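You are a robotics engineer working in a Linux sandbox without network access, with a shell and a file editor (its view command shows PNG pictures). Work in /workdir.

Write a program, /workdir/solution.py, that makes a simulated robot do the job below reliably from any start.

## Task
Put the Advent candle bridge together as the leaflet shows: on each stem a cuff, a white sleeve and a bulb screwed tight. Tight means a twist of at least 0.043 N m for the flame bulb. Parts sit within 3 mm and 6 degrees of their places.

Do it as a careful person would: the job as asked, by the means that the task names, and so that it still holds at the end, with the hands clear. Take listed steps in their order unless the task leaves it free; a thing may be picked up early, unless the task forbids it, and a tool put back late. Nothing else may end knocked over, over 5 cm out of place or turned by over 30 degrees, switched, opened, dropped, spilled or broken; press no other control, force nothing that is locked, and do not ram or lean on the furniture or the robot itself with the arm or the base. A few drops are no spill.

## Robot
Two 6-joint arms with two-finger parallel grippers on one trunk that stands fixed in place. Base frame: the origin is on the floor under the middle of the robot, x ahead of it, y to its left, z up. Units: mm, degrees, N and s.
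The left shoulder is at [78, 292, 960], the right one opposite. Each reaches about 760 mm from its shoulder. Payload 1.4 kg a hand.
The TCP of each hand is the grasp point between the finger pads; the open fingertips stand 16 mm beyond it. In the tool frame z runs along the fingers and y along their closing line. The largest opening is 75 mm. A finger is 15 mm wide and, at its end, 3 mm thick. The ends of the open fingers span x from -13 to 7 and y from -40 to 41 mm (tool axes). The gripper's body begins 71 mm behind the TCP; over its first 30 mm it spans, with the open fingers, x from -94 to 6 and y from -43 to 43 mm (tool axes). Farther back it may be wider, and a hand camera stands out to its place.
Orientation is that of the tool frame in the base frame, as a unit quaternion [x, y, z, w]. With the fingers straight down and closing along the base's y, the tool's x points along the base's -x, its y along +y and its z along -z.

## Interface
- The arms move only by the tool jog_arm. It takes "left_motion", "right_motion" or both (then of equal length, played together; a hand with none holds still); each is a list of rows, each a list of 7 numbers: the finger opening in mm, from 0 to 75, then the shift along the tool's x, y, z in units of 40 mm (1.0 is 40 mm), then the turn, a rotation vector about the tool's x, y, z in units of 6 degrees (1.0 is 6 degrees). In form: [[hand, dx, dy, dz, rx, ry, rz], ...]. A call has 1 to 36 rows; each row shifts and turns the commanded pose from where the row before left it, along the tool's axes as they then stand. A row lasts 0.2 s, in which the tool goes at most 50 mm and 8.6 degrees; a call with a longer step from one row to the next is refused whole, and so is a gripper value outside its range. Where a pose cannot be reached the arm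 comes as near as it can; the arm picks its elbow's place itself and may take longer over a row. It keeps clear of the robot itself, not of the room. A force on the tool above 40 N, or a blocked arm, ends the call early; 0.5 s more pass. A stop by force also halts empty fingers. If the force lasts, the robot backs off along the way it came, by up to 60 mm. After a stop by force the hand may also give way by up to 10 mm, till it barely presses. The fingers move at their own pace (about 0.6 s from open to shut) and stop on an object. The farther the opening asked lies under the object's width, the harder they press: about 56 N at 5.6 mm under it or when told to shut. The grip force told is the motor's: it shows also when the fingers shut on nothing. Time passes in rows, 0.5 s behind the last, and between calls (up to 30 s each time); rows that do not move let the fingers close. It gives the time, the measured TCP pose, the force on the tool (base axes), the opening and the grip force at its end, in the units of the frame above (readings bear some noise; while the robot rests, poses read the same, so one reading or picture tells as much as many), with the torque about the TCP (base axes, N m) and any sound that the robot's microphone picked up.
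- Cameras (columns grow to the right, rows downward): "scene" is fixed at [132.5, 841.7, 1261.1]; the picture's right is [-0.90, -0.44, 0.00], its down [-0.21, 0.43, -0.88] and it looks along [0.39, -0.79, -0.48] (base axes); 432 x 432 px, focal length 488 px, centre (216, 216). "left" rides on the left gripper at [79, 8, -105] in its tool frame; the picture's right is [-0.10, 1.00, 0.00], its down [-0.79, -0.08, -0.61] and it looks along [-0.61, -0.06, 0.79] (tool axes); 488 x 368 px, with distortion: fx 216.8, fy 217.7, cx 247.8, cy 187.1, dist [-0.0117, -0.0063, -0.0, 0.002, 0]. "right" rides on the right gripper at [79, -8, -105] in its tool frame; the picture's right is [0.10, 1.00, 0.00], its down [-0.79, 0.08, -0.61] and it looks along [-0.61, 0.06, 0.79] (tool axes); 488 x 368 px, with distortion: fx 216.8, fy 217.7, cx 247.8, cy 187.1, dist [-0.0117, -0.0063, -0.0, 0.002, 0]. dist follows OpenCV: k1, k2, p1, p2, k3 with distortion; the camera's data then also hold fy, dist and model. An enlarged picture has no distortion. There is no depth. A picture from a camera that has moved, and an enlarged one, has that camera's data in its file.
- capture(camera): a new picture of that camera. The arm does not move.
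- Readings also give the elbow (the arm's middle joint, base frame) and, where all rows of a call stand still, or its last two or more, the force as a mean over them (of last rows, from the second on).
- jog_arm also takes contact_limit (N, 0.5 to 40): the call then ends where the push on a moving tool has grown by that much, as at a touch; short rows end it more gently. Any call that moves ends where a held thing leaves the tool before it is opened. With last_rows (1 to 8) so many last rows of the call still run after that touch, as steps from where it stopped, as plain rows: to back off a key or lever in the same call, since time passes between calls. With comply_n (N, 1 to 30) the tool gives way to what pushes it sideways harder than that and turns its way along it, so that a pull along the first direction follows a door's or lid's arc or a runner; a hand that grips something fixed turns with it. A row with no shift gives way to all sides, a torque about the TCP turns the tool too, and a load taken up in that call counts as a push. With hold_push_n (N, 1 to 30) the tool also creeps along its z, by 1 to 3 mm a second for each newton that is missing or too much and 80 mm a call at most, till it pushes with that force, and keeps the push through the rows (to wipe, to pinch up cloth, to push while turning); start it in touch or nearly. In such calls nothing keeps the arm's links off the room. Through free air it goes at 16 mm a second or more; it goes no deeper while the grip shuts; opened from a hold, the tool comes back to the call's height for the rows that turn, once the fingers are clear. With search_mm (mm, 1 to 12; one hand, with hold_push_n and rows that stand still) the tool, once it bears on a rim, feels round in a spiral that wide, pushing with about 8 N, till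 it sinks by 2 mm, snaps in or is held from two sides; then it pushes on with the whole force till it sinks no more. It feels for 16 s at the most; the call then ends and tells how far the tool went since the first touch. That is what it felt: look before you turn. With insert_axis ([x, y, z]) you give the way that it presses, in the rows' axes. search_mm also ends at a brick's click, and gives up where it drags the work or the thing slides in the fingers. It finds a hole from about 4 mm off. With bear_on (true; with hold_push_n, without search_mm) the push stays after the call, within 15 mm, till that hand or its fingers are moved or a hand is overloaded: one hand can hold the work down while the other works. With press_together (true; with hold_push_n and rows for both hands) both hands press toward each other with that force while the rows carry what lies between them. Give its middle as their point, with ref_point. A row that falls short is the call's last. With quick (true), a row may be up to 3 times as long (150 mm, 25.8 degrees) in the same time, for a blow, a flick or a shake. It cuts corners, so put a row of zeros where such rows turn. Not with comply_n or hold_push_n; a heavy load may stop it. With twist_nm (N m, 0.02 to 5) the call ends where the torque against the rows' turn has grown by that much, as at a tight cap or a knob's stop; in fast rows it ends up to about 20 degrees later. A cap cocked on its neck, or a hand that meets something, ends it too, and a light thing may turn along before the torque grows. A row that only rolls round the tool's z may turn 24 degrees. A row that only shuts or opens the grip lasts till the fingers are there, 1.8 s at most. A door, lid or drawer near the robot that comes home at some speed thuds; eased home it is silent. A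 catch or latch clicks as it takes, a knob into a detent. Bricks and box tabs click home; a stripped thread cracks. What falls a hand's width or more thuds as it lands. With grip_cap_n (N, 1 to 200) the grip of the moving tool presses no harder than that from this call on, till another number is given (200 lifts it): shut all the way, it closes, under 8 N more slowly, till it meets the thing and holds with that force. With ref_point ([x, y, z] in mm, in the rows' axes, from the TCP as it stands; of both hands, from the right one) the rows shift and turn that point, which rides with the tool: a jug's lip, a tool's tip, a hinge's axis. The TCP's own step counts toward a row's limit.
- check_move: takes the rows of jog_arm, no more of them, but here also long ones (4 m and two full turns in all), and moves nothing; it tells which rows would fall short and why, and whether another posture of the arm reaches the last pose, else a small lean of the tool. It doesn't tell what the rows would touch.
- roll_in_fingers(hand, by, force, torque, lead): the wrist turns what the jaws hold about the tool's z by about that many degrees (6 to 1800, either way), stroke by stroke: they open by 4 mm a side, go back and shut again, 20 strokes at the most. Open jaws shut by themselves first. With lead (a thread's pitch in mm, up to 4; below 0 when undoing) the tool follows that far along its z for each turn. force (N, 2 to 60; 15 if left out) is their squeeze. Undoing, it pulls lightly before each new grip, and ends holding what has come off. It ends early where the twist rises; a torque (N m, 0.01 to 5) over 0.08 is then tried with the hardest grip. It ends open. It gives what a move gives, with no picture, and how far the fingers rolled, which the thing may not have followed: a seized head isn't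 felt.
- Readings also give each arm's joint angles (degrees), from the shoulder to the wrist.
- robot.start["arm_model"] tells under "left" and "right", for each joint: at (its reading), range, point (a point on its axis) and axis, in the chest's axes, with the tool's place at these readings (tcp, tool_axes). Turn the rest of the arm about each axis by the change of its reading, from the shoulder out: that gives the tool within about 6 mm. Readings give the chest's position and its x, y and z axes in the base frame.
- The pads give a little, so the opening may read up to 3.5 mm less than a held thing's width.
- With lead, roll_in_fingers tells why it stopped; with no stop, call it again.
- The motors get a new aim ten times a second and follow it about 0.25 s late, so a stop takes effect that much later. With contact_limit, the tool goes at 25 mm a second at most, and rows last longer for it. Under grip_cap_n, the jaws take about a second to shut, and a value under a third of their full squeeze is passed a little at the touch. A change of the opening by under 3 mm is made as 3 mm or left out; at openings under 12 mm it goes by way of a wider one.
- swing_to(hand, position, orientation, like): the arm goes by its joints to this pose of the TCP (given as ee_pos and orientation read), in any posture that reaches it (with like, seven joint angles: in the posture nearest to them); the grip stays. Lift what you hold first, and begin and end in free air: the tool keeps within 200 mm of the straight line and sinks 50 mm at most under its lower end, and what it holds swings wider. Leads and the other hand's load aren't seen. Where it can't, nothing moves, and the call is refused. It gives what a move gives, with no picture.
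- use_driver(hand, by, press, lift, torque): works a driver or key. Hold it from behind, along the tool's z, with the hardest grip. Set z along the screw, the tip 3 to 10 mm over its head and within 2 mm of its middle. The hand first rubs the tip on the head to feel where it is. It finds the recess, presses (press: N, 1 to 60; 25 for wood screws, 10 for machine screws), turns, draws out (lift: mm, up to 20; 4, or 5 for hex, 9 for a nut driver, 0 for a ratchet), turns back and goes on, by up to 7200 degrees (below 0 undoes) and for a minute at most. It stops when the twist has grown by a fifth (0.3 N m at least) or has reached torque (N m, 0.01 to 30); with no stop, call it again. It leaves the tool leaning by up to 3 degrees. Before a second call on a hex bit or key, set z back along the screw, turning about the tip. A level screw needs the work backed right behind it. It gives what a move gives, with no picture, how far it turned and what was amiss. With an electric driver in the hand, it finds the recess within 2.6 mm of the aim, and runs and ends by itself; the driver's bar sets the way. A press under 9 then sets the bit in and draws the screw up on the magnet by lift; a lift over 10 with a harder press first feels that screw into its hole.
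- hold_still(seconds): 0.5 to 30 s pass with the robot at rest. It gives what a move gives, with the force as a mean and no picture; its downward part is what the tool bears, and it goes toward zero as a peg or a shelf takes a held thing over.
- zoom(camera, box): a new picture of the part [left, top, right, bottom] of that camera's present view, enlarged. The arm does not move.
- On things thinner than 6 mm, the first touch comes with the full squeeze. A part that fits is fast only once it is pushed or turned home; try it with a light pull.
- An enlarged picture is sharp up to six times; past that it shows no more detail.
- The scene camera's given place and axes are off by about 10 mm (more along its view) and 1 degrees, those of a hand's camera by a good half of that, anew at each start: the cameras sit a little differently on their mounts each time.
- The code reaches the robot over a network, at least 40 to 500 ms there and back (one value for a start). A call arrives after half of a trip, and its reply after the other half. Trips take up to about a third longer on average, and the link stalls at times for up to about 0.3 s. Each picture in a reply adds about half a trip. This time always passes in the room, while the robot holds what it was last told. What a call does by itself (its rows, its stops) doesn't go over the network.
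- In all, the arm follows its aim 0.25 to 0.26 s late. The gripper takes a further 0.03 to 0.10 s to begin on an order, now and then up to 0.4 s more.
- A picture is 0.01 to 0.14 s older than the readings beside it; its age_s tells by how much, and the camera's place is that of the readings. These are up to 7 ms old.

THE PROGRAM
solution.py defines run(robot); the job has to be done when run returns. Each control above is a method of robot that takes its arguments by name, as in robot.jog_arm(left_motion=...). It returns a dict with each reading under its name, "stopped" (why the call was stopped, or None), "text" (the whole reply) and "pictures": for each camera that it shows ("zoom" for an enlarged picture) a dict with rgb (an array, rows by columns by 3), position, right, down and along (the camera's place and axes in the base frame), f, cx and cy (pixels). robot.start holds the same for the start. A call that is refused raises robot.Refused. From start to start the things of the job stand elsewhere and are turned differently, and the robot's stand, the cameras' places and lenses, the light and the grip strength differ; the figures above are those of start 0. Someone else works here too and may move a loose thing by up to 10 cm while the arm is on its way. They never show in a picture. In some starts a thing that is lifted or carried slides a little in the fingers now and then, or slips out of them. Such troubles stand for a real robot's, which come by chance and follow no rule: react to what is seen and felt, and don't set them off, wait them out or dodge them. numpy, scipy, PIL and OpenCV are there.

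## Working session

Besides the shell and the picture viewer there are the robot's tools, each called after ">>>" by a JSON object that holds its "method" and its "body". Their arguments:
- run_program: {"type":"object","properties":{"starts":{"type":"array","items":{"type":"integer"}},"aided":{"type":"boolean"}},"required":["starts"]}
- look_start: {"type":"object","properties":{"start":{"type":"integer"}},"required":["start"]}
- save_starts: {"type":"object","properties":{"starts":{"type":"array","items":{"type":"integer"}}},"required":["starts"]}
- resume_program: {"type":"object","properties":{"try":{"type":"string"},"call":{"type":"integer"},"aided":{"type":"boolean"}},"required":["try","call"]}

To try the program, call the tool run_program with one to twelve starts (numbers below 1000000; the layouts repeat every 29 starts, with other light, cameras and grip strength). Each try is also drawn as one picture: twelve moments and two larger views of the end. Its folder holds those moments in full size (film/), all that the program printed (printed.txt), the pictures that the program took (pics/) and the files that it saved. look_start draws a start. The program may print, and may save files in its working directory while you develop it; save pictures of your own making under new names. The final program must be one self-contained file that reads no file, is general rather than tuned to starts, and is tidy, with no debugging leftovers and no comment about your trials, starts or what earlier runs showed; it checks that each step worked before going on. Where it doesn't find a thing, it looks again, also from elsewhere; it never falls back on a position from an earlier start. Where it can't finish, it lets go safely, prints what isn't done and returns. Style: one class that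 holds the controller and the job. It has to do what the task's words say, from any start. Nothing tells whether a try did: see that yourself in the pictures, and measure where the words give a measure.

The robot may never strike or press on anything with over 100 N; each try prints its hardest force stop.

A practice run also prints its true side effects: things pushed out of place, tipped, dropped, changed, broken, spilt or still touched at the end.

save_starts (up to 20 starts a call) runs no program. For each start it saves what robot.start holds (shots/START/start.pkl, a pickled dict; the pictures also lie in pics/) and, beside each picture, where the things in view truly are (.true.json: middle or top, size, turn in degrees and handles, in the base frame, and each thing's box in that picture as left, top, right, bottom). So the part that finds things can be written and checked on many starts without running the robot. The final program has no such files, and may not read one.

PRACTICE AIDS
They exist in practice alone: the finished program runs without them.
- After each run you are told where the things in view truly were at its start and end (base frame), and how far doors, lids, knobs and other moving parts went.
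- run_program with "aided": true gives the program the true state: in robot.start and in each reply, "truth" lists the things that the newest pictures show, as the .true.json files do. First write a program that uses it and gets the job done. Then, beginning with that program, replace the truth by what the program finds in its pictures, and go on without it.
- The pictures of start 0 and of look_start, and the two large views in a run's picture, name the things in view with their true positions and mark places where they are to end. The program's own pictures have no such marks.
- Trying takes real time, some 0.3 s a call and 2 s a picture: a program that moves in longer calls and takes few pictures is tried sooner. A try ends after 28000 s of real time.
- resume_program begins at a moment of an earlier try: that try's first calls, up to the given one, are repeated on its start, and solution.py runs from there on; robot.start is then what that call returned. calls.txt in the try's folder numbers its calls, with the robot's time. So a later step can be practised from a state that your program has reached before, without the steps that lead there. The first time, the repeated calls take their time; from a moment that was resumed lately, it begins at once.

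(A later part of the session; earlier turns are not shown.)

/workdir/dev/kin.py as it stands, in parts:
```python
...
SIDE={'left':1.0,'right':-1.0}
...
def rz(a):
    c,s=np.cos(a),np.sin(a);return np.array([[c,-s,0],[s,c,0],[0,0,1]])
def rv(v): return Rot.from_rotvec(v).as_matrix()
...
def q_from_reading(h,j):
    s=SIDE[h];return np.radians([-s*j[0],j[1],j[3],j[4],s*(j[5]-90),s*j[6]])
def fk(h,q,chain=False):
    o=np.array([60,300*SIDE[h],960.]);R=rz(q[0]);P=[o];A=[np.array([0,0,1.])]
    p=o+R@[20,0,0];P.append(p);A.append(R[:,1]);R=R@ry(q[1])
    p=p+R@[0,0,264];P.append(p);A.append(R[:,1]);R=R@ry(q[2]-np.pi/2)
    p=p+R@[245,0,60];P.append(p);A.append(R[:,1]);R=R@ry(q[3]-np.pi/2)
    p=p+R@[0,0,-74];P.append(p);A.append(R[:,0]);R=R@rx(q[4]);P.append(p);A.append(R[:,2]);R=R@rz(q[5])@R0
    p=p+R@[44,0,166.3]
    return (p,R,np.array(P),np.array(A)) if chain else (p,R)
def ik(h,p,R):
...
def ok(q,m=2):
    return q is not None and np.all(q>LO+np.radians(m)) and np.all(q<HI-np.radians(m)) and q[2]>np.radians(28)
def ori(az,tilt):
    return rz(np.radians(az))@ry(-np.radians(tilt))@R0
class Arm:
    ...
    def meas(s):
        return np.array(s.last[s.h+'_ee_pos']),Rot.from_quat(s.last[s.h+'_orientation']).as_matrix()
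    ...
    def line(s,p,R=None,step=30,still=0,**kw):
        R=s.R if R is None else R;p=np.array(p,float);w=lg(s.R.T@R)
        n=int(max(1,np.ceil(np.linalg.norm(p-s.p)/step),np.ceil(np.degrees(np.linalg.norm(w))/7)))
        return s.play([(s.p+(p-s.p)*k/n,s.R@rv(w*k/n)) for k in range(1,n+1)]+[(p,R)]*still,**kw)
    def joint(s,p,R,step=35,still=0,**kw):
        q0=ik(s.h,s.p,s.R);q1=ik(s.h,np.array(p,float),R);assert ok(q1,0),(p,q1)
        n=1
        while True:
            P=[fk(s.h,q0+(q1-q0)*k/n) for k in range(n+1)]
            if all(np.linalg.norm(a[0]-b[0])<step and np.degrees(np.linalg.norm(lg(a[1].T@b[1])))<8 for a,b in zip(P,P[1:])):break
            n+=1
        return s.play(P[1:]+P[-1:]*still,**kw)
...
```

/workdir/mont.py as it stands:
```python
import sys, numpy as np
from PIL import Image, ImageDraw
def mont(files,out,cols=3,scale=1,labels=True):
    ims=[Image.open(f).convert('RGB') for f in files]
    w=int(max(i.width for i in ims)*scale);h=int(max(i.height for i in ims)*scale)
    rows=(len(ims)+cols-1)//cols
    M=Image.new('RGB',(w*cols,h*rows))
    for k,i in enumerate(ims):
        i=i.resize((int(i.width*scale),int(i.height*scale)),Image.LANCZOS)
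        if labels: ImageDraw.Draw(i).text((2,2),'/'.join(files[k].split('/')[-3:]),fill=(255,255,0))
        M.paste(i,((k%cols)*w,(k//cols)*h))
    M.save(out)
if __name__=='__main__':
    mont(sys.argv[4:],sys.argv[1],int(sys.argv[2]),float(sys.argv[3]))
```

View /workdir/tmp/a.png

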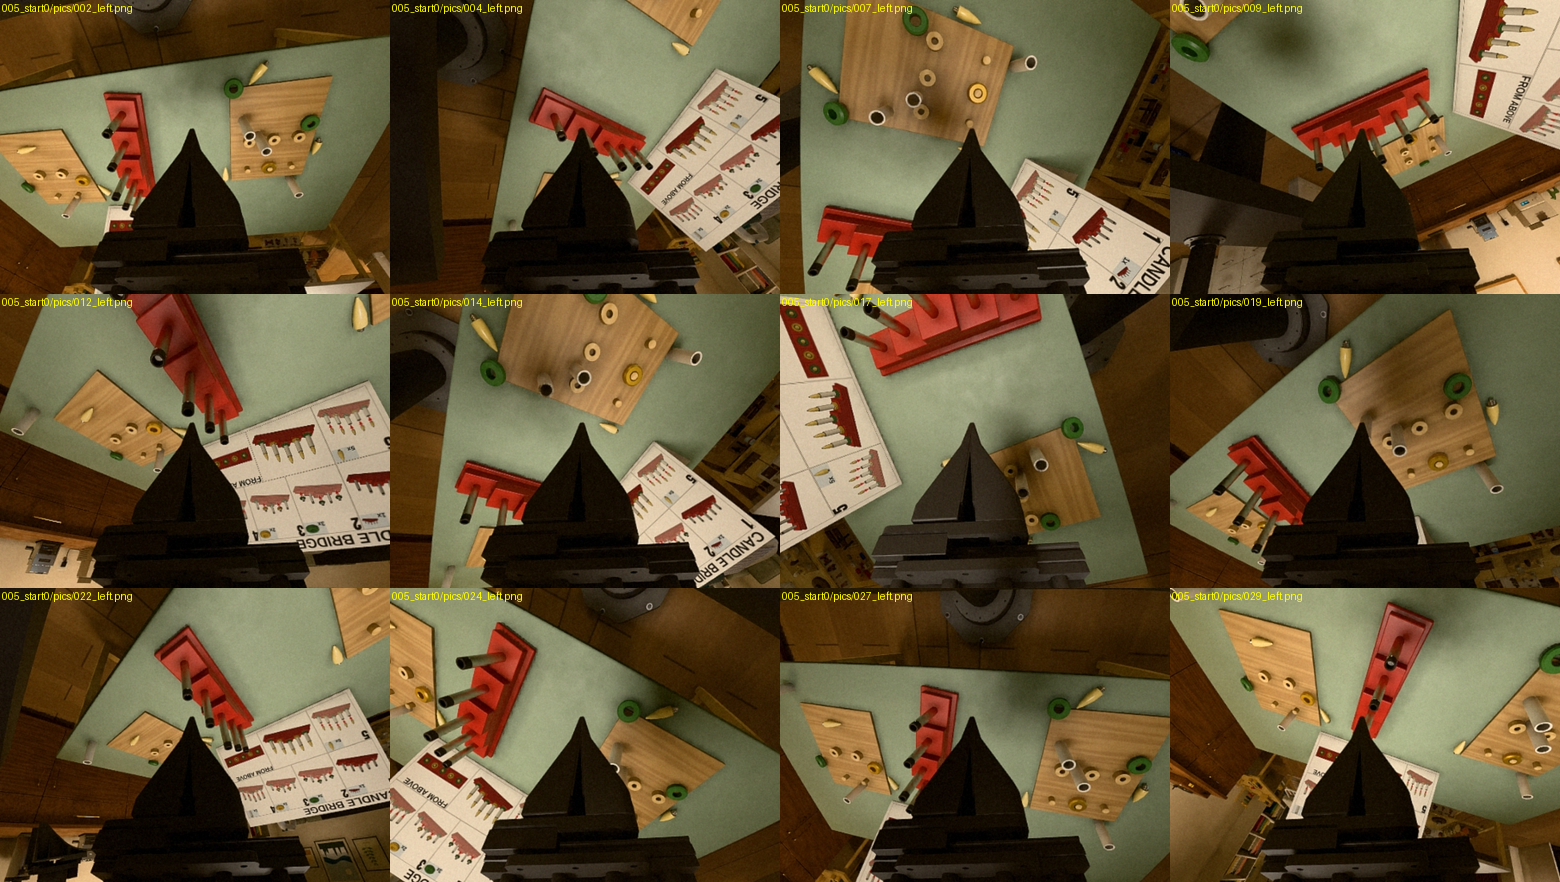

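```bash
cd /workdir; cat > dev/an1.py <<'E'
import sys;sys.path.insert(0,'/workdir/dev')
from kin import *
import pickle,cv2
from scipy.optimize import least_squares
np.set_printoptions(precision=1,suppress=True,linewidth=200)
def proj(pic,pc,Rc,X):
    c=(X-pc)@Rc;x=c[:,0]/c[:,2];y=c[:,1]/c[:,2]
    if 'dist' in pic:
        k1,k2,p1,p2,k3=pic['dist'];r2=x*x+y*y;g=1+k1*r2+k2*r2*r2
        x,y=x*g+2*p1*x*y+p2*(r2+2*x*x),y*g+p1*(r2+2*y*y)+2*p2*x*y
    return np.c_[pic['f']*x+pic['cx'],pic.get('fy',pic['f'])*y+pic['cy']]
def rev(prof,n=32):
    t=np.linspace(0,2*np.pi,n,endpoint=False)
    return np.concatenate([np.c_[r*np.cos(t),r*np.sin(t),z+0*t] for r,z in prof])
M={'candle cuff':rev([(17,-7),(20,-4),(20,4),(17,7)]),'candle sleeve':rev([(11,-35),(11,35)])}
def campose(pic):
    R=np.c_[pic['right'],pic['down'],pic['along']];u,s,v=np.linalg.svd(R);return np.array(pic['position']),u@v
def items(d):
    out=[]
    for t in d['truth']:
        if 'box' not in t: continue
        b=np.array(t['box'],float)
        if b[0]<3 or b[1]<3 or b[2]>484 or b[3]>364: continue
        if t['name'] in M and t['tilt']==0: out.append((M[t['name']]+t['centre'],b,1))
        elif 'base' not in t['name']: out.append((np.array([t['centre']]),b,0))
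    return out
def res(d,it,p,R):
    r=[]
    for X,b,k in it:
        u=proj(d['pic'],p,R,X)
        if k: r+=list(np.r_[u.min(0),u.max(0)]-b)
        else: r+=list((u[0]-(b[:2]+b[2:])/2)*0.3)
    return np.array(r)
if __name__=='__main__':
  D=pickle.load(open(sys.argv[1],'rb'))
  print(D[1]['truth'][:3])
  for d in D:
    it=items(d);p,R=campose(d['pic'])
    if sum(k for _,_,k in it)<4: continue
    s=least_squares(lambda x:res(d,it,p+x[:3],rv(np.radians(x[3:]))@R),np.zeros(6),loss='soft_l1')
    q=q_from_reading(d['h'],d['read'][d['h']+'_joint angles'])
    Rt=fk(d['h'],q)[1]
    print(d['h'],len(it),'q',np.degrees(q),'dp',rz(-q[0])@s.x[:3],'dr',rz(-q[0])@s.x[3:],'res %.2f'%np.std(s.fun),'sag',np.array(d['read'][d['h']+'_ee_pos'])-d['cmd'][0])
E
python3 dev/an1.py runs/005_start0/data.pkl
```

```text
[{'name': 'stepped candle base', 'centre': [470.0, 3.0, 817.0], 'size': [324.0, 80.0, 155.0], 'yaw': 171.0, 'tilt': 0, 'foot_top_z': [740.0, 895.0]}, {'name': 'candle cuff', 'centre': [430.0, 439.0, 755.0], 'size': [40.0, 40.0, 14.0], 'yaw': 78.0, 'tilt': 0, 'foot_top_z': [748.0, 762.0]}, {'name': 'candle sleeve', 'centre': [623.0, 431.0, 775.0], 'size': [22.0, 22.0, 70.0], 'yaw': 33.0, 'tilt': 0, 'foot_top_z': [740.0, 810.0]}]
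```

```bash
cd /workdir; python3 -c "
import pickle
D=pickle.load(open('runs/005_start0/data.pkl','rb'))
for d in D[:3]:
    print(d['pic'].keys(), len(d['truth']), [list(t.keys()) for t in d['truth']][:2], d['read'].keys())
"; ls runs/005_start0/pics | head; cat runs/005_start0/pics/004_left.json
```

```text
dict_keys(['position', 'right', 'down', 'along', 'f', 'cx', 'cy', 'fy', 'dist', 'model', 'age_s', 'rgb']) 16 [['name', 'centre', 'size', 'yaw', 'tilt', 'foot_top_z'], ['name', 'centre', 'size', 'yaw', 'tilt', 'foot_top_z']] dict_keys(['stopped', 't', 'left_ee_pos', 'left_orientation', 'left_force', 'left_mean force', 'left_ft_torque', 'left_opening', 'left_finger_force', 'left_joint angles', 'left_elbow', 'right_ee_pos', 'right_orientation', 'right_force', 'right_mean force', 'right_ft_torque', 'right_opening', 'right_finger_force', 'right_joint angles', 'right_elbow', "left joints allow a turn about the tool's z of", 'chest position', 'chest axes'])
dict_keys(['position', 'right', 'down', 'along', 'f', 'cx', 'cy', 'fy', 'dist', 'model', 'age_s', 'rgb']) 16 [['name', 'centre', 'size', 'yaw', 'tilt', 'foot_top_z'], ['name', 'centre', 'size', 'yaw', 'tilt', 'foot_top_z']] dict_keys(['stopped', 't', 'left_ee_pos', 'left_orientation', 'left_force', 'left_mean force', 'left_ft_torque', 'left_opening', 'left_finger_force', 'left_joint angles', 'left_elbow', 'right_ee_pos', 'right_orientation', 'right_force', 'right_mean force', 'right_ft_torque', 'right_opening', 'right_finger_force', 'right_joint angles', 'right_elbow', "left joints allow a turn about the tool's z of", 'chest position', 'chest axes'])
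dict_keys(['position', 'right', 'down', 'along', 'f', 'cx', 'cy', 'fy', 'dist', 'model', 'age_s', 'rgb']) 16 [['name', 'centre', 'size', 'yaw', 'tilt', 'foot_top_z'], ['name', 'centre', 'size', 'yaw', 'tilt', 'foot_top_z']] dict_keys(['stopped', 't', 'left_ee_pos', 'left_orientation', 'left_force', 'left_mean force', 'left_ft_torque', 'left_opening', 'left_finger_force', 'left_joint angles', 'left_elbow', 'right_ee_pos', 'right_orientation', 'right_force', 'right_mean force', 'right_ft_torque', 'right_opening', 'right_finger_force', 'right_joint angles', 'right_elbow', "left joints allow a turn about the tool's z of", 'chest position', 'chest axes'])
000_left.json
000_left.png
000_right.json
000_right.png
000_scene.json
000_scene.png
002_left.json
002_left.png
004_left.json
004_left.png
{"position": [237.4, 159.2, 1100.7], "right": [0.8559, 0.4028, 0.3245], "down": [0.136, -0.7806, 0.6101], "along": [0.4989, -0.4779, -0.7229], "f": 216.8, "cx": 247.8, "cy": 187.1, "fy": 217.7, "dist": [-0.0117, -0.0063, -0.0, 0.002, 0], "model": "radial", "age_s": 0.049}
```

```bash
cd /workdir; cat >> dev/kin.py <<'E'
def campose(pic):
    R=np.c_[pic['right'],pic['down'],pic['along']];u,s,v=np.linalg.svd(R);return np.array(pic['position']),u@v
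def cam_now(a):
    p,R=a.meas();s=SIDE[a.h]
    Rc=np.c_[[-0.1*s,1,0],[-0.79,-0.08*s,-0.61],[-0.61,-0.06*s,0.79]]
    return p+R@[79,8*s,-105],R@Rc
def zoom_at(robot,a,X,half):
    p,R=cam_now(a);c=R.T@(np.array(X,float)-p);u=216.8*c[0]/c[2]+247.8;v=217.7*c[1]/c[2]+187.1
    u=np.clip(u,half,488-half);v=np.clip(v,half*.754,368-half*.754)
    return robot.zoom(camera=a.h,box=[int(u-half),int(v-half*.754),int(u+half),int(v+half*.754)])
def zoom_scene(robot,X,half):
    pic=robot.start['pictures']['scene'];p,R=campose(pic);c=R.T@(np.array(X,float)-p);u=pic['f']*c[0]/c[2]+216;v=pic['f']*c[1]/c[2]+216
    u=np.clip(u,half,432-half);v=np.clip(v,half,432-half)
    return robot.zoom(camera='scene',box=[int(u-half),int(v-half),int(u+half),int(v+half)])
def thing(r,name):
    return [(t['centre'],t['yaw'],t['tilt']) for t in r['truth'] if name in t['name']]
E
cat > dev/ex3.py <<'E'
import pickle
def run(robot):
    L=Arm(robot,'left');Rr=Arm(robot,'right');data=[]
    cam=np.array(robot.start['pictures']['scene']['position'])
    def keep(r,tag,a):
        data.append(dict(tag=tag,pic=list(r['pictures'].values())[0],read={k:v for k,v in a.last.items() if k not in('pictures','text','truth')}))
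    P=np.array([430,230,900.])
    for name,o in (('side',75),('side',20),('front',75),('front',20),('back',20)):
        d=P+[0,0,50]-cam;d/=np.linalg.norm(d)
        z=np.array([0,0,-1.]);z-=d*(z@d);z/=np.linalg.norm(z)
        if name=='side': y=-d;x=np.cross(y,z)
        elif name=='front': x=-d;y=np.cross(z,x)
        else: x=d;y=np.cross(z,x)
        R=np.c_[x,y,z];q=ik('left',P,R);print(name,None if q is None else np.degrees(q))
        if not ok(q):continue
        L.open=o;L.joint(P,R,still=3)
        keep(zoom_scene(robot,P+R@[0,0,-80],110),name,L)
        keep(zoom_scene(robot,P+R@[-20,0,-30],50),name,L)
    L.open=0
    for p,az,t in (([380,140,960],-60,0),([400,130,900],-90,25),([400,110,900],-90,40),([400,100,960],-70,0)):
        if not ok(ik('left',np.array(p),ori(az,t))): print('no',p);continue
        L.joint(p,ori(az,t),still=2)
        keep(robot.capture(camera='left'),'base',L)
        keep(zoom_at(robot,L,[420,10,830],120),'base',L)
        keep(zoom_at(robot,L,[410,12,875],42),'base',L)
    L.joint([345,130,900],ori(-30,0));L.line([345,130,778],still=2)
    for y in range(120,-110,-10):
        r=L.line([345,y,778],step=5);print(y,r['left_ee_pos'],r['left_force'],thing(r,'base'))
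    L.line([345,-60,778]);L.line([345,-60,950])
    r=robot.capture(camera='left');print(thing(r,'base'))
    pickle.dump(data,open('data.pkl','wb'))
E
cat dev/kin.py dev/ex3.py > solution.py
```

```text
(no output)
```

>>> {"method": "run_program", "body": {"starts": [0], "aided": true}}

```text
start 0: the program ran to its end; ended at 44 s after 44 calls; force stops 0; side effects: none; picture: runs/006_start0/film.png
truly, at the start (base frame, mm): stepped candle base middle [470.0, 3.0, 817.0], turned 171.0 degrees; candle cuff middle [430.0, 439.0, 755.0], turned 78.0 degrees; candle sleeve middle [623.0, 431.0, 775.0], turned 33.0 degrees; candle cuff middle [560.0, 360.0, 755.0], turned 99.0 degrees; candle sleeve middle [407.0, 284.0, 783.0], turned -78.0 degrees; candle cuff middle [329.0, 262.0, 754.0], turned 114.0 degrees; candle sleeve middle [452.0, 322.0, 783.0], turned -46.0 degrees; candle cuff middle [543.0, -184.0, 755.0], turned -106.0 degrees; candle sleeve middle [329.0, -376.0, 775.0], turned -4.0 degrees; candle cuff middle [553.0, -379.0, 753.0], turned 7.0 degrees; candle sleeve middle [622.0, -249.0, 783.0], turned 76.0 degrees; flame bulb middle [509.0, 478.0, 748.0], turned 80.0 degrees; flame bulb middle [579.0, 240.0, 747.0], turned 93.0 degrees; flame bulb middle [306.0, 312.0, 748.0], turned -129.0 degrees; flame bulb middle [601.0, -145.0, 747.0], turned 126.0 degrees; flame bulb middle [415.0, -272.0, 755.0], turned 8.0 degrees
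truly, at the end (base frame, mm): stepped candle base middle [473.0, -82.0, 817.0], turned -170.0 degrees; candle cuff middle [430.0, 439.0, 755.0], turned 78.0 degrees; candle sleeve middle [623.0, 431.0, 775.0], turned 33.0 degrees; candle cuff middle [560.0, 360.0, 755.0], turned 99.0 degrees; candle sleeve middle [407.0, 284.0, 783.0], turned -78.0 degrees; candle cuff middle [329.0, 262.0, 754.0], turned 114.0 degrees; candle sleeve middle [452.0, 322.0, 783.0], turned -46.0 degrees; candle cuff middle [543.0, -184.0, 755.0], turned -106.0 degrees; candle sleeve middle [329.0, -376.0, 775.0], turned -4.0 degrees; candle cuff middle [553.0, -379.0, 753.0], turned 7.0 degrees; candle sleeve middle [622.0, -249.0, 783.0], turned 76.0 degrees; flame bulb middle [509.0, 478.0, 748.0], turned 80.0 degrees; flame bulb middle [579.0, 240.0, 747.0], turned 93.0 degrees; flame bulb middle [306.0, 312.0, 748.0], turned -129.0 degrees; flame bulb middle [601.0, -145.0, 747.0], turned 126.0 degrees; flame bulb middle [415.0, -272.0, 755.0], turned 8.0 degrees
side [-14.40377686  50.24130772  55.03105598  91.21942168  18.48309046
  43.04126631]
side [-14.40377686  50.24130772  55.03105598  91.21942168  18.48309046
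  43.04126631]
front [-21.92949471  50.31469355  59.26449529  89.15595273  16.20243885
 -39.44421942]
front [-21.92949471  50.31469355  59.26449529  89.15595273  16.20243885
 -39.44421942]
back [-14.11093247  33.67215969  79.02518651  83.70032905  18.56599206
 132.74505376]
120 [345.8, 121.2, 780.5] [0.1, 0.0, 0.3] [([470.0, 3.0, 817.0], 171.0, 0)]
110 [346.6, 111.2, 780.2] [-2.0, 1.8, 0.0] [([470.0, 3.0, 817.0], 171.0, 0)]
100 [347.0, 101.3, 780.6] [-1.9, 3.1, 0.7] [([470.0, 3.0, 817.0], 171.0, 0)]
90 [344.6, 93.3, 780.7] [-3.2, 3.9, 0.7] [([470.0, 3.0, 817.0], 171.0, 0)]
80 [338.9, 91.7, 781.8] [-4.0, 6.3, 1.3] [([470.0, 3.0, 817.0], 171.0, 0)]
70 [334.7, 85.9, 783.6] [-5.6, 5.0, 1.7] [([469.0, 0.0, 819.0], 171.0, 2)]
60 [332.5, 76.3, 785.6] [-5.9, 6.0, 3.8] [([468.0, -7.0, 821.0], 171.0, 7)]
50 [331.1, 63.9, 787.0] [-6.4, 6.2, 3.4] [([467.0, -17.0, 824.0], 171.0, 14)]
40 [329.1, 57.8, 788.4] [-7.2, 7.0, 3.5] [([466.0, -22.0, 825.0], 171.0, 17)]
30 [329.9, 52.1, 789.0] [-7.2, 6.8, 4.1] [([466.0, -28.0, 825.0], 171.0, 21)]
20 [330.0, 46.8, 790.4] [-7.1, 6.7, 3.4] [([466.0, -33.0, 825.0], 172.0, 23)]
10 [330.5, 41.3, 792.2] [-5.7, 8.5, 4.2] [([466.0, -38.0, 825.0], 173.0, 24)]
0 [330.5, 34.6, 793.3] [-7.5, 11.3, 6.4] [([467.0, -43.0, 825.0], 173.0, 26)]
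-10 [333.0, 24.1, 794.3] [-5.9, 9.6, 4.1] [([469.0, -51.0, 825.0], 175.0, 27)]
-20 [337.2, 8.7, 793.3] [-3.8, 8.0, 5.5] [([472.0, -62.0, 825.0], 177.0, 27)]
-30 [340.9, -5.7, 792.8] [-5.7, 10.7, 4.7] [([474.0, -72.0, 825.0], 179.0, 27)]
-40 [343.3, -17.4, 793.2] [-4.3, 8.2, 4.7] [([476.0, -81.0, 825.0], -179.0, 27)]
-50 [345.2, -28.1, 794.3] [-3.7, 7.4, 2.6] [([477.0, -88.0, 825.0], -177.0, 28)]
-60 [347.0, -40.6, 794.2] [-6.7, 10.4, 3.6] [([478.0, -97.0, 825.0], -175.0, 28)]
-70 [348.5, -50.2, 794.8] [-3.4, 8.4, 3.4] [([478.0, -103.0, 825.0], -173.0, 28)]
-80 [349.1, -57.9, 796.0] [-3.3, 8.6, 5.4] [([479.0, -109.0, 825.0], -172.0, 29)]
-90 [350.9, -69.5, 796.4] [-4.7, 10.7, 4.2] [([480.0, -118.0, 825.0], -171.0, 29)]
-100 [352.5, -78.4, 797.4] [-3.9, 8.4, 5.6] [([481.0, -124.0, 825.0], -170.0, 30)]
[([473.0, -82.0, 817.0], -170.0, 0)]
```

```bash
cd /workdir; ls runs/006_start0/pics runs/006_start0/film; python3 mont.py tmp/a.png 3 1.2 $(ls runs/006_start0/pics/*.png | sed -n '4,20p')
```

```text
runs/006_start0/film:
00_0s.png
01_6s.png
02_11s.png
03_11s.png
04_17s.png
05_22s.png
06_28s.png
07_34s.png
08_39s.png
09_39s.png
10_44s.png
11_44s.png

runs/006_start0/pics:
000_left.json
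000_left.png
000_right.json
000_right.png
000_scene.json
000_scene.png
002_left.json
002_left.png
003_zoom.json
003_zoom.png
004_zoom.json
004_zoom.png
007_left.json
007_left.png
008_zoom.json
008_zoom.png
009_zoom.json
009_zoom.png
011_left.json
011_left.png
012_zoom.json
012_zoom.png
013_zoom.json
013_zoom.png
016_left.json
016_left.png
017_zoom.json
017_zoom.png
018_zoom.json
018_zoom.png
051_left.json
051_left.png
```

View /workdir/runs/006_start0/film.png

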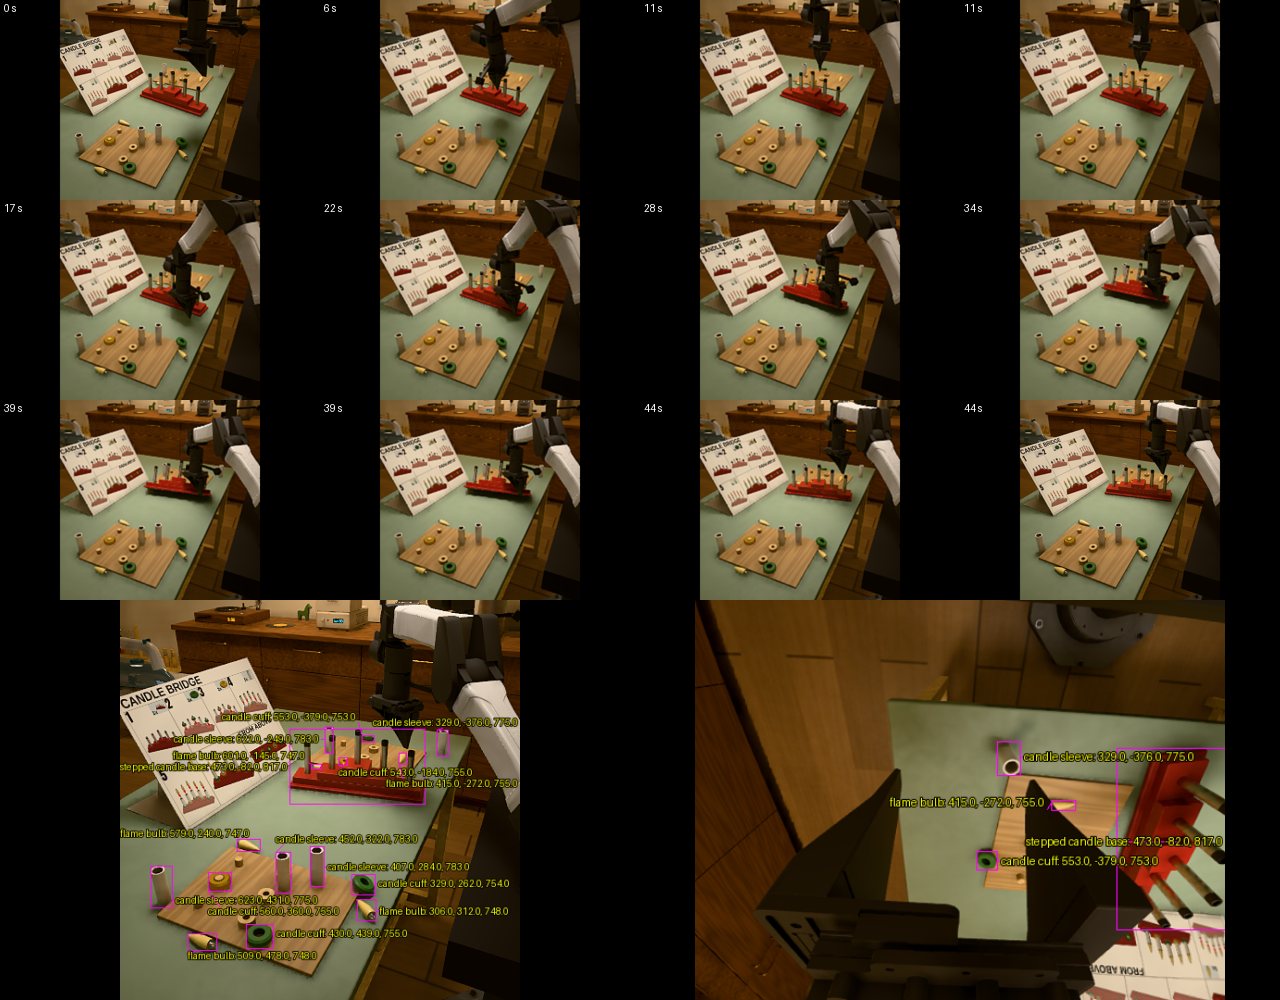

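View /workdir/tmp/a.png

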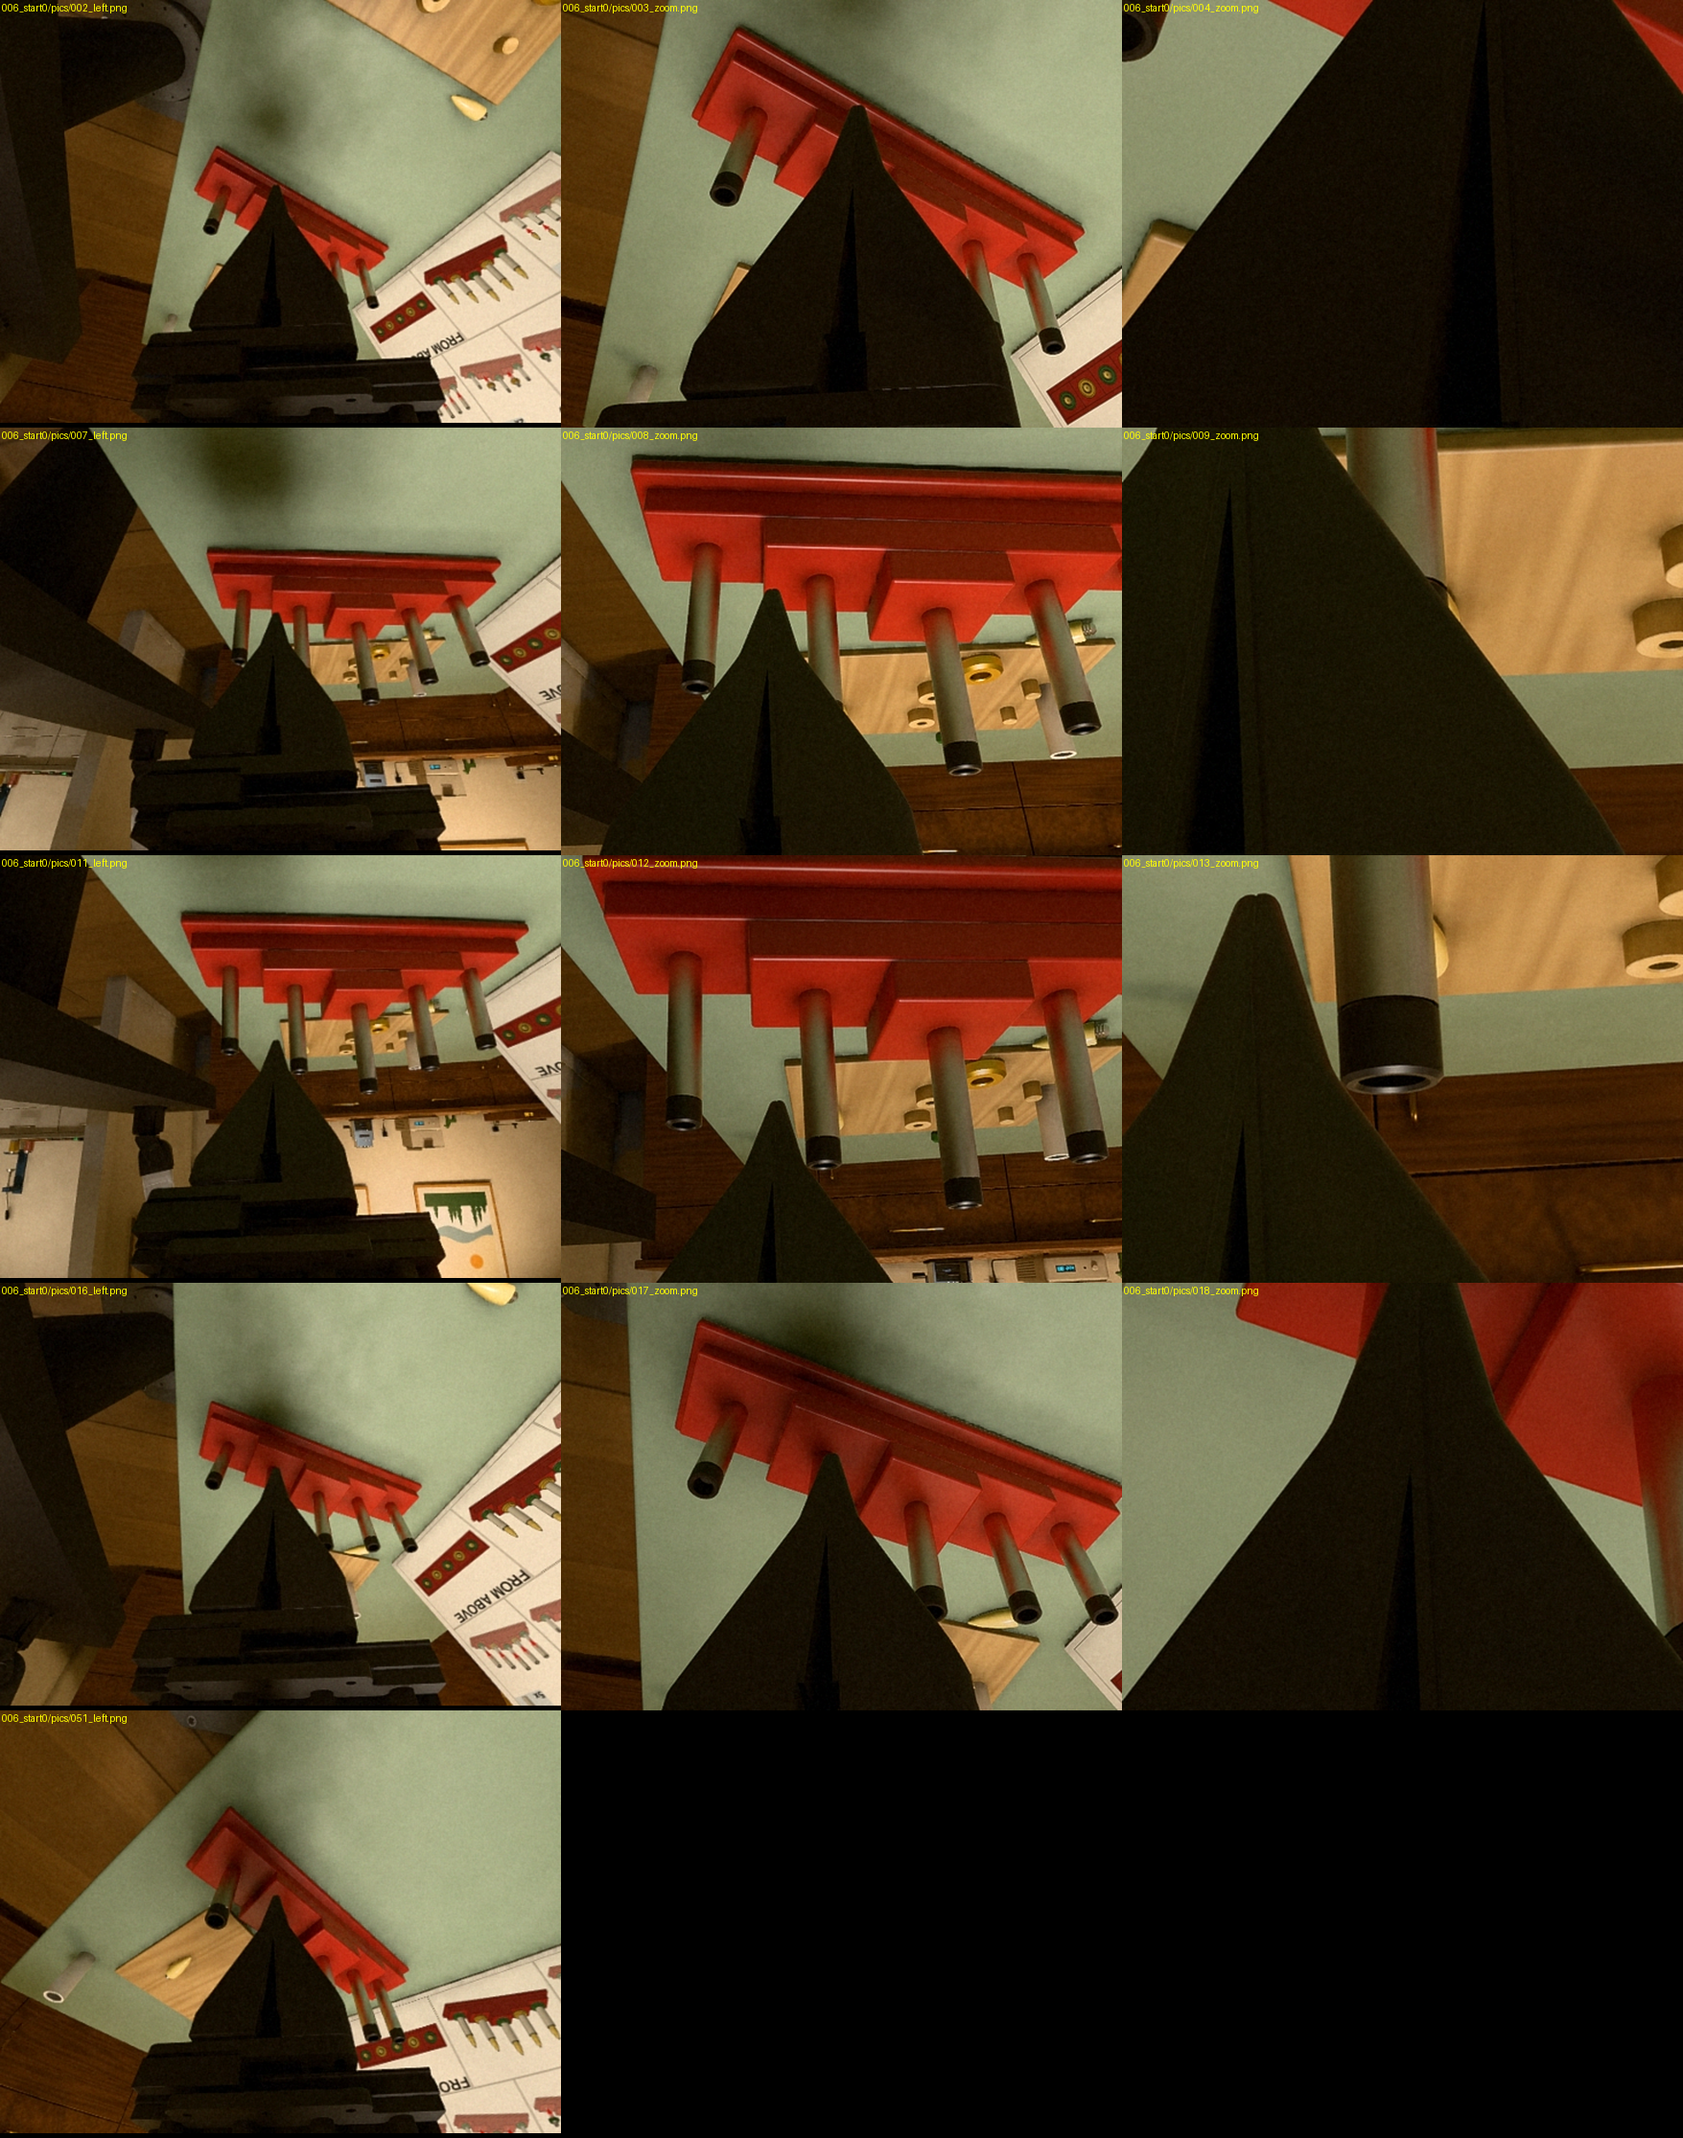

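```bash
cd /workdir
cat > dev/vis0.py <<'E'
import numpy as np, cv2
from kin import *
def unit(v): return v/np.linalg.norm(v,axis=-1,keepdims=True)
def project(pic,C):
    x=C[:,0]/C[:,2];y=C[:,1]/C[:,2]
    if 'dist' in pic:
        k1,k2,p1,p2,k3=pic['dist'];r2=x*x+y*y;g=1+k1*r2+k2*r2*r2
        x,y=x*g+2*p1*x*y+p2*(r2+2*x*x),y*g+p1*(r2+2*y*y)+2*p2*x*y
    return np.c_[pic['f']*x+pic['cx']-.5,pic.get('fy',pic['f'])*y+pic['cy']-.5]
def box_pts(c,size):
    g=np.array([[i,j,k] for i in(-.5,.5) for j in(-.5,.5) for k in(-.5,.5)]);return g*size+c
def box_edges(c,size):
    P=box_pts(np.array(c,float),np.array(size,float));return [(P[i],P[j]) for i in range(8) for j in range(i) if bin(i^j).count('1')==1]
def circle(c,r,n=24):
    t=np.linspace(0,2*np.pi,n+1);P=np.c_[r*np.cos(t),r*np.sin(t),0*t]+c;return list(zip(P,P[1:]))
E
python3 - <<'E'
import sys;sys.path.insert(0,'/workdir/dev')
import pickle,cv2,numpy as np
D=pickle.load(open('/workdir/runs/006_start0/data.pkl','rb'))
im=D[7]['pic']['rgb'];print({k:v for k,v in D[7]['pic'].items() if k!='rgb'})
im=D[6]['pic']['rgb']
a=cv2.resize(D[7]['pic']['rgb'],None,fx=3,fy=3,interpolation=cv2.INTER_CUBIC)
a=(255*(a/255.)**0.7).astype(np.uint8)
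for x in range(0,488,20):
    cv2.line(a,(x*3,0),(x*3,12),(255,255,0));cv2.putText(a,str(x),(x*3+2,24),0,0.4,(255,255,0))
for y in range(0,372,20):
    cv2.line(a,(0,y*3),(12,y*3),(255,255,0));cv2.putText(a,str(y),(14,y*3+4),0,0.4,(255,255,0))
cv2.imwrite('/workdir/tmp/a.png',a[...,::-1])
E
```

```text
{'position': array([407.6, 237. , 927.5]), 'right': array([ 0.9962, -0.0707,  0.0504]), 'down': array([-0.0653, -0.2254,  0.9721]), 'along': array([-0.0573, -0.9717, -0.2292]), 'f': 436.3, 'cx': 203.4, 'cy': 266.6, 'age_s': 0.033}
```

View /workdir/tmp/a.png

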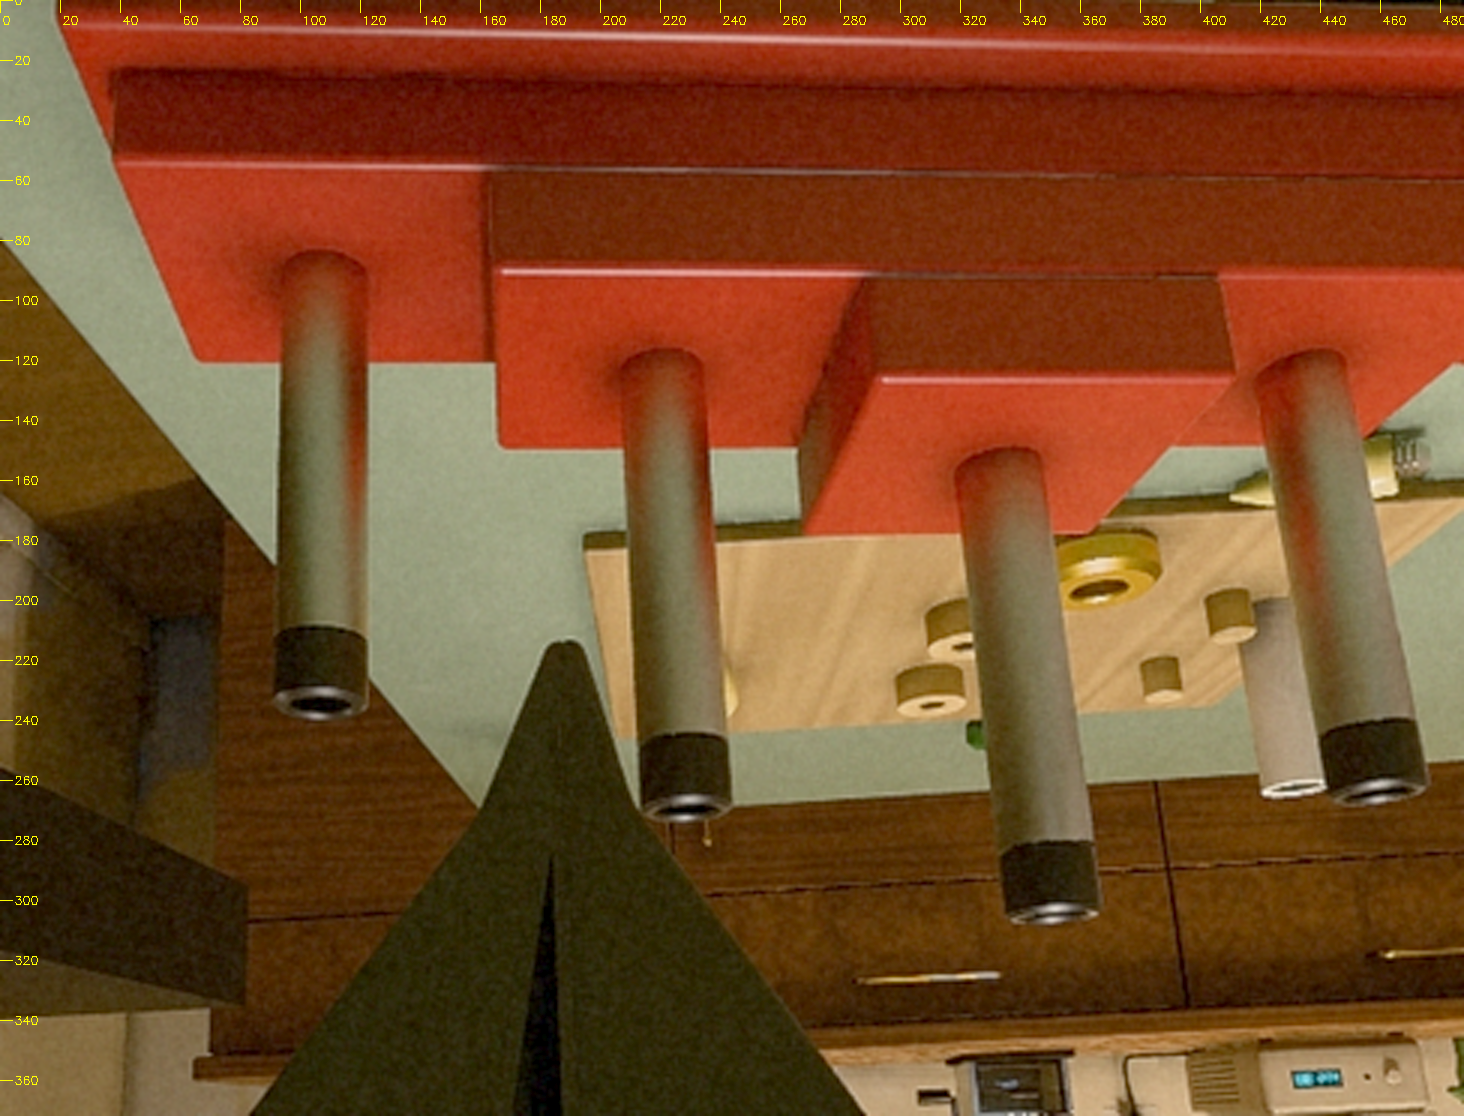

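```bash
cd /workdir; cat > tmp/f.py <<'E'
import sys;sys.path.insert(0,'/workdir/dev')
from vis0 import *
import pickle
from scipy.optimize import least_squares
np.set_printoptions(precision=2,suppress=True,linewidth=200)
D=pickle.load(open('/workdir/runs/006_start0/data.pkl','rb'));pic=D[7]['pic'];p,R=campose(pic)
U=np.array([(37.5,53.5),(65.5,121),(37,23),(165,90),(166,149.5),(292,126),(412,125.5),(267.5,178.5),(363,177.5),(289,92),(406,91),(107,234),(229,269),(351,304),(458.5,263.5)])-.5
def f(x):
    W,h0,h1,h2,h3,L1,L2,L3,t1,t2=x[6:];s=60
    X=np.array([(L1,-W,h1),(L1,W,h1),(L1,-W,h0),(L2,-W,h2),(L2,W,h2),(L3,-W,h3),(-L3,-W,h3),(L3,W,h3),(-L3,W,h3),(L3,-W,h2),(-L3,-W,h2),(2*s,0,t1),(s,0,t2),(0,0,155),(-s,0,t2)])
    X=X@rz(np.radians(171)).T+[470,3,740]
    return (project(pic,(X-p-x[:3])@(rv(np.radians(x[3:6]))@R))-U).ravel()
s=least_squares(f,[0]*6+[32,10,30,50,70,150,90,30,115,135]);print(s.x,s.fun)
E
python3 tmp/f.py
```

```text
[  7.13 -13.03  -1.7    0.65   0.35  -1.03  28.29  17.31  34.59  54.23  73.31 149.7   89.53  29.57 115.87 135.59] [-0.93  0.01 -0.43 -0.09  1.29  0.07 -0.31  0.26  0.4   0.5   0.41 -0.    0.13  0.35 -0.1  -0.24 -0.08 -0.24 -0.23 -1.12  0.03  0.46  0.06  0.   -0.1   0.29 -0.17  0.02  0.01 -0.3 ]
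```

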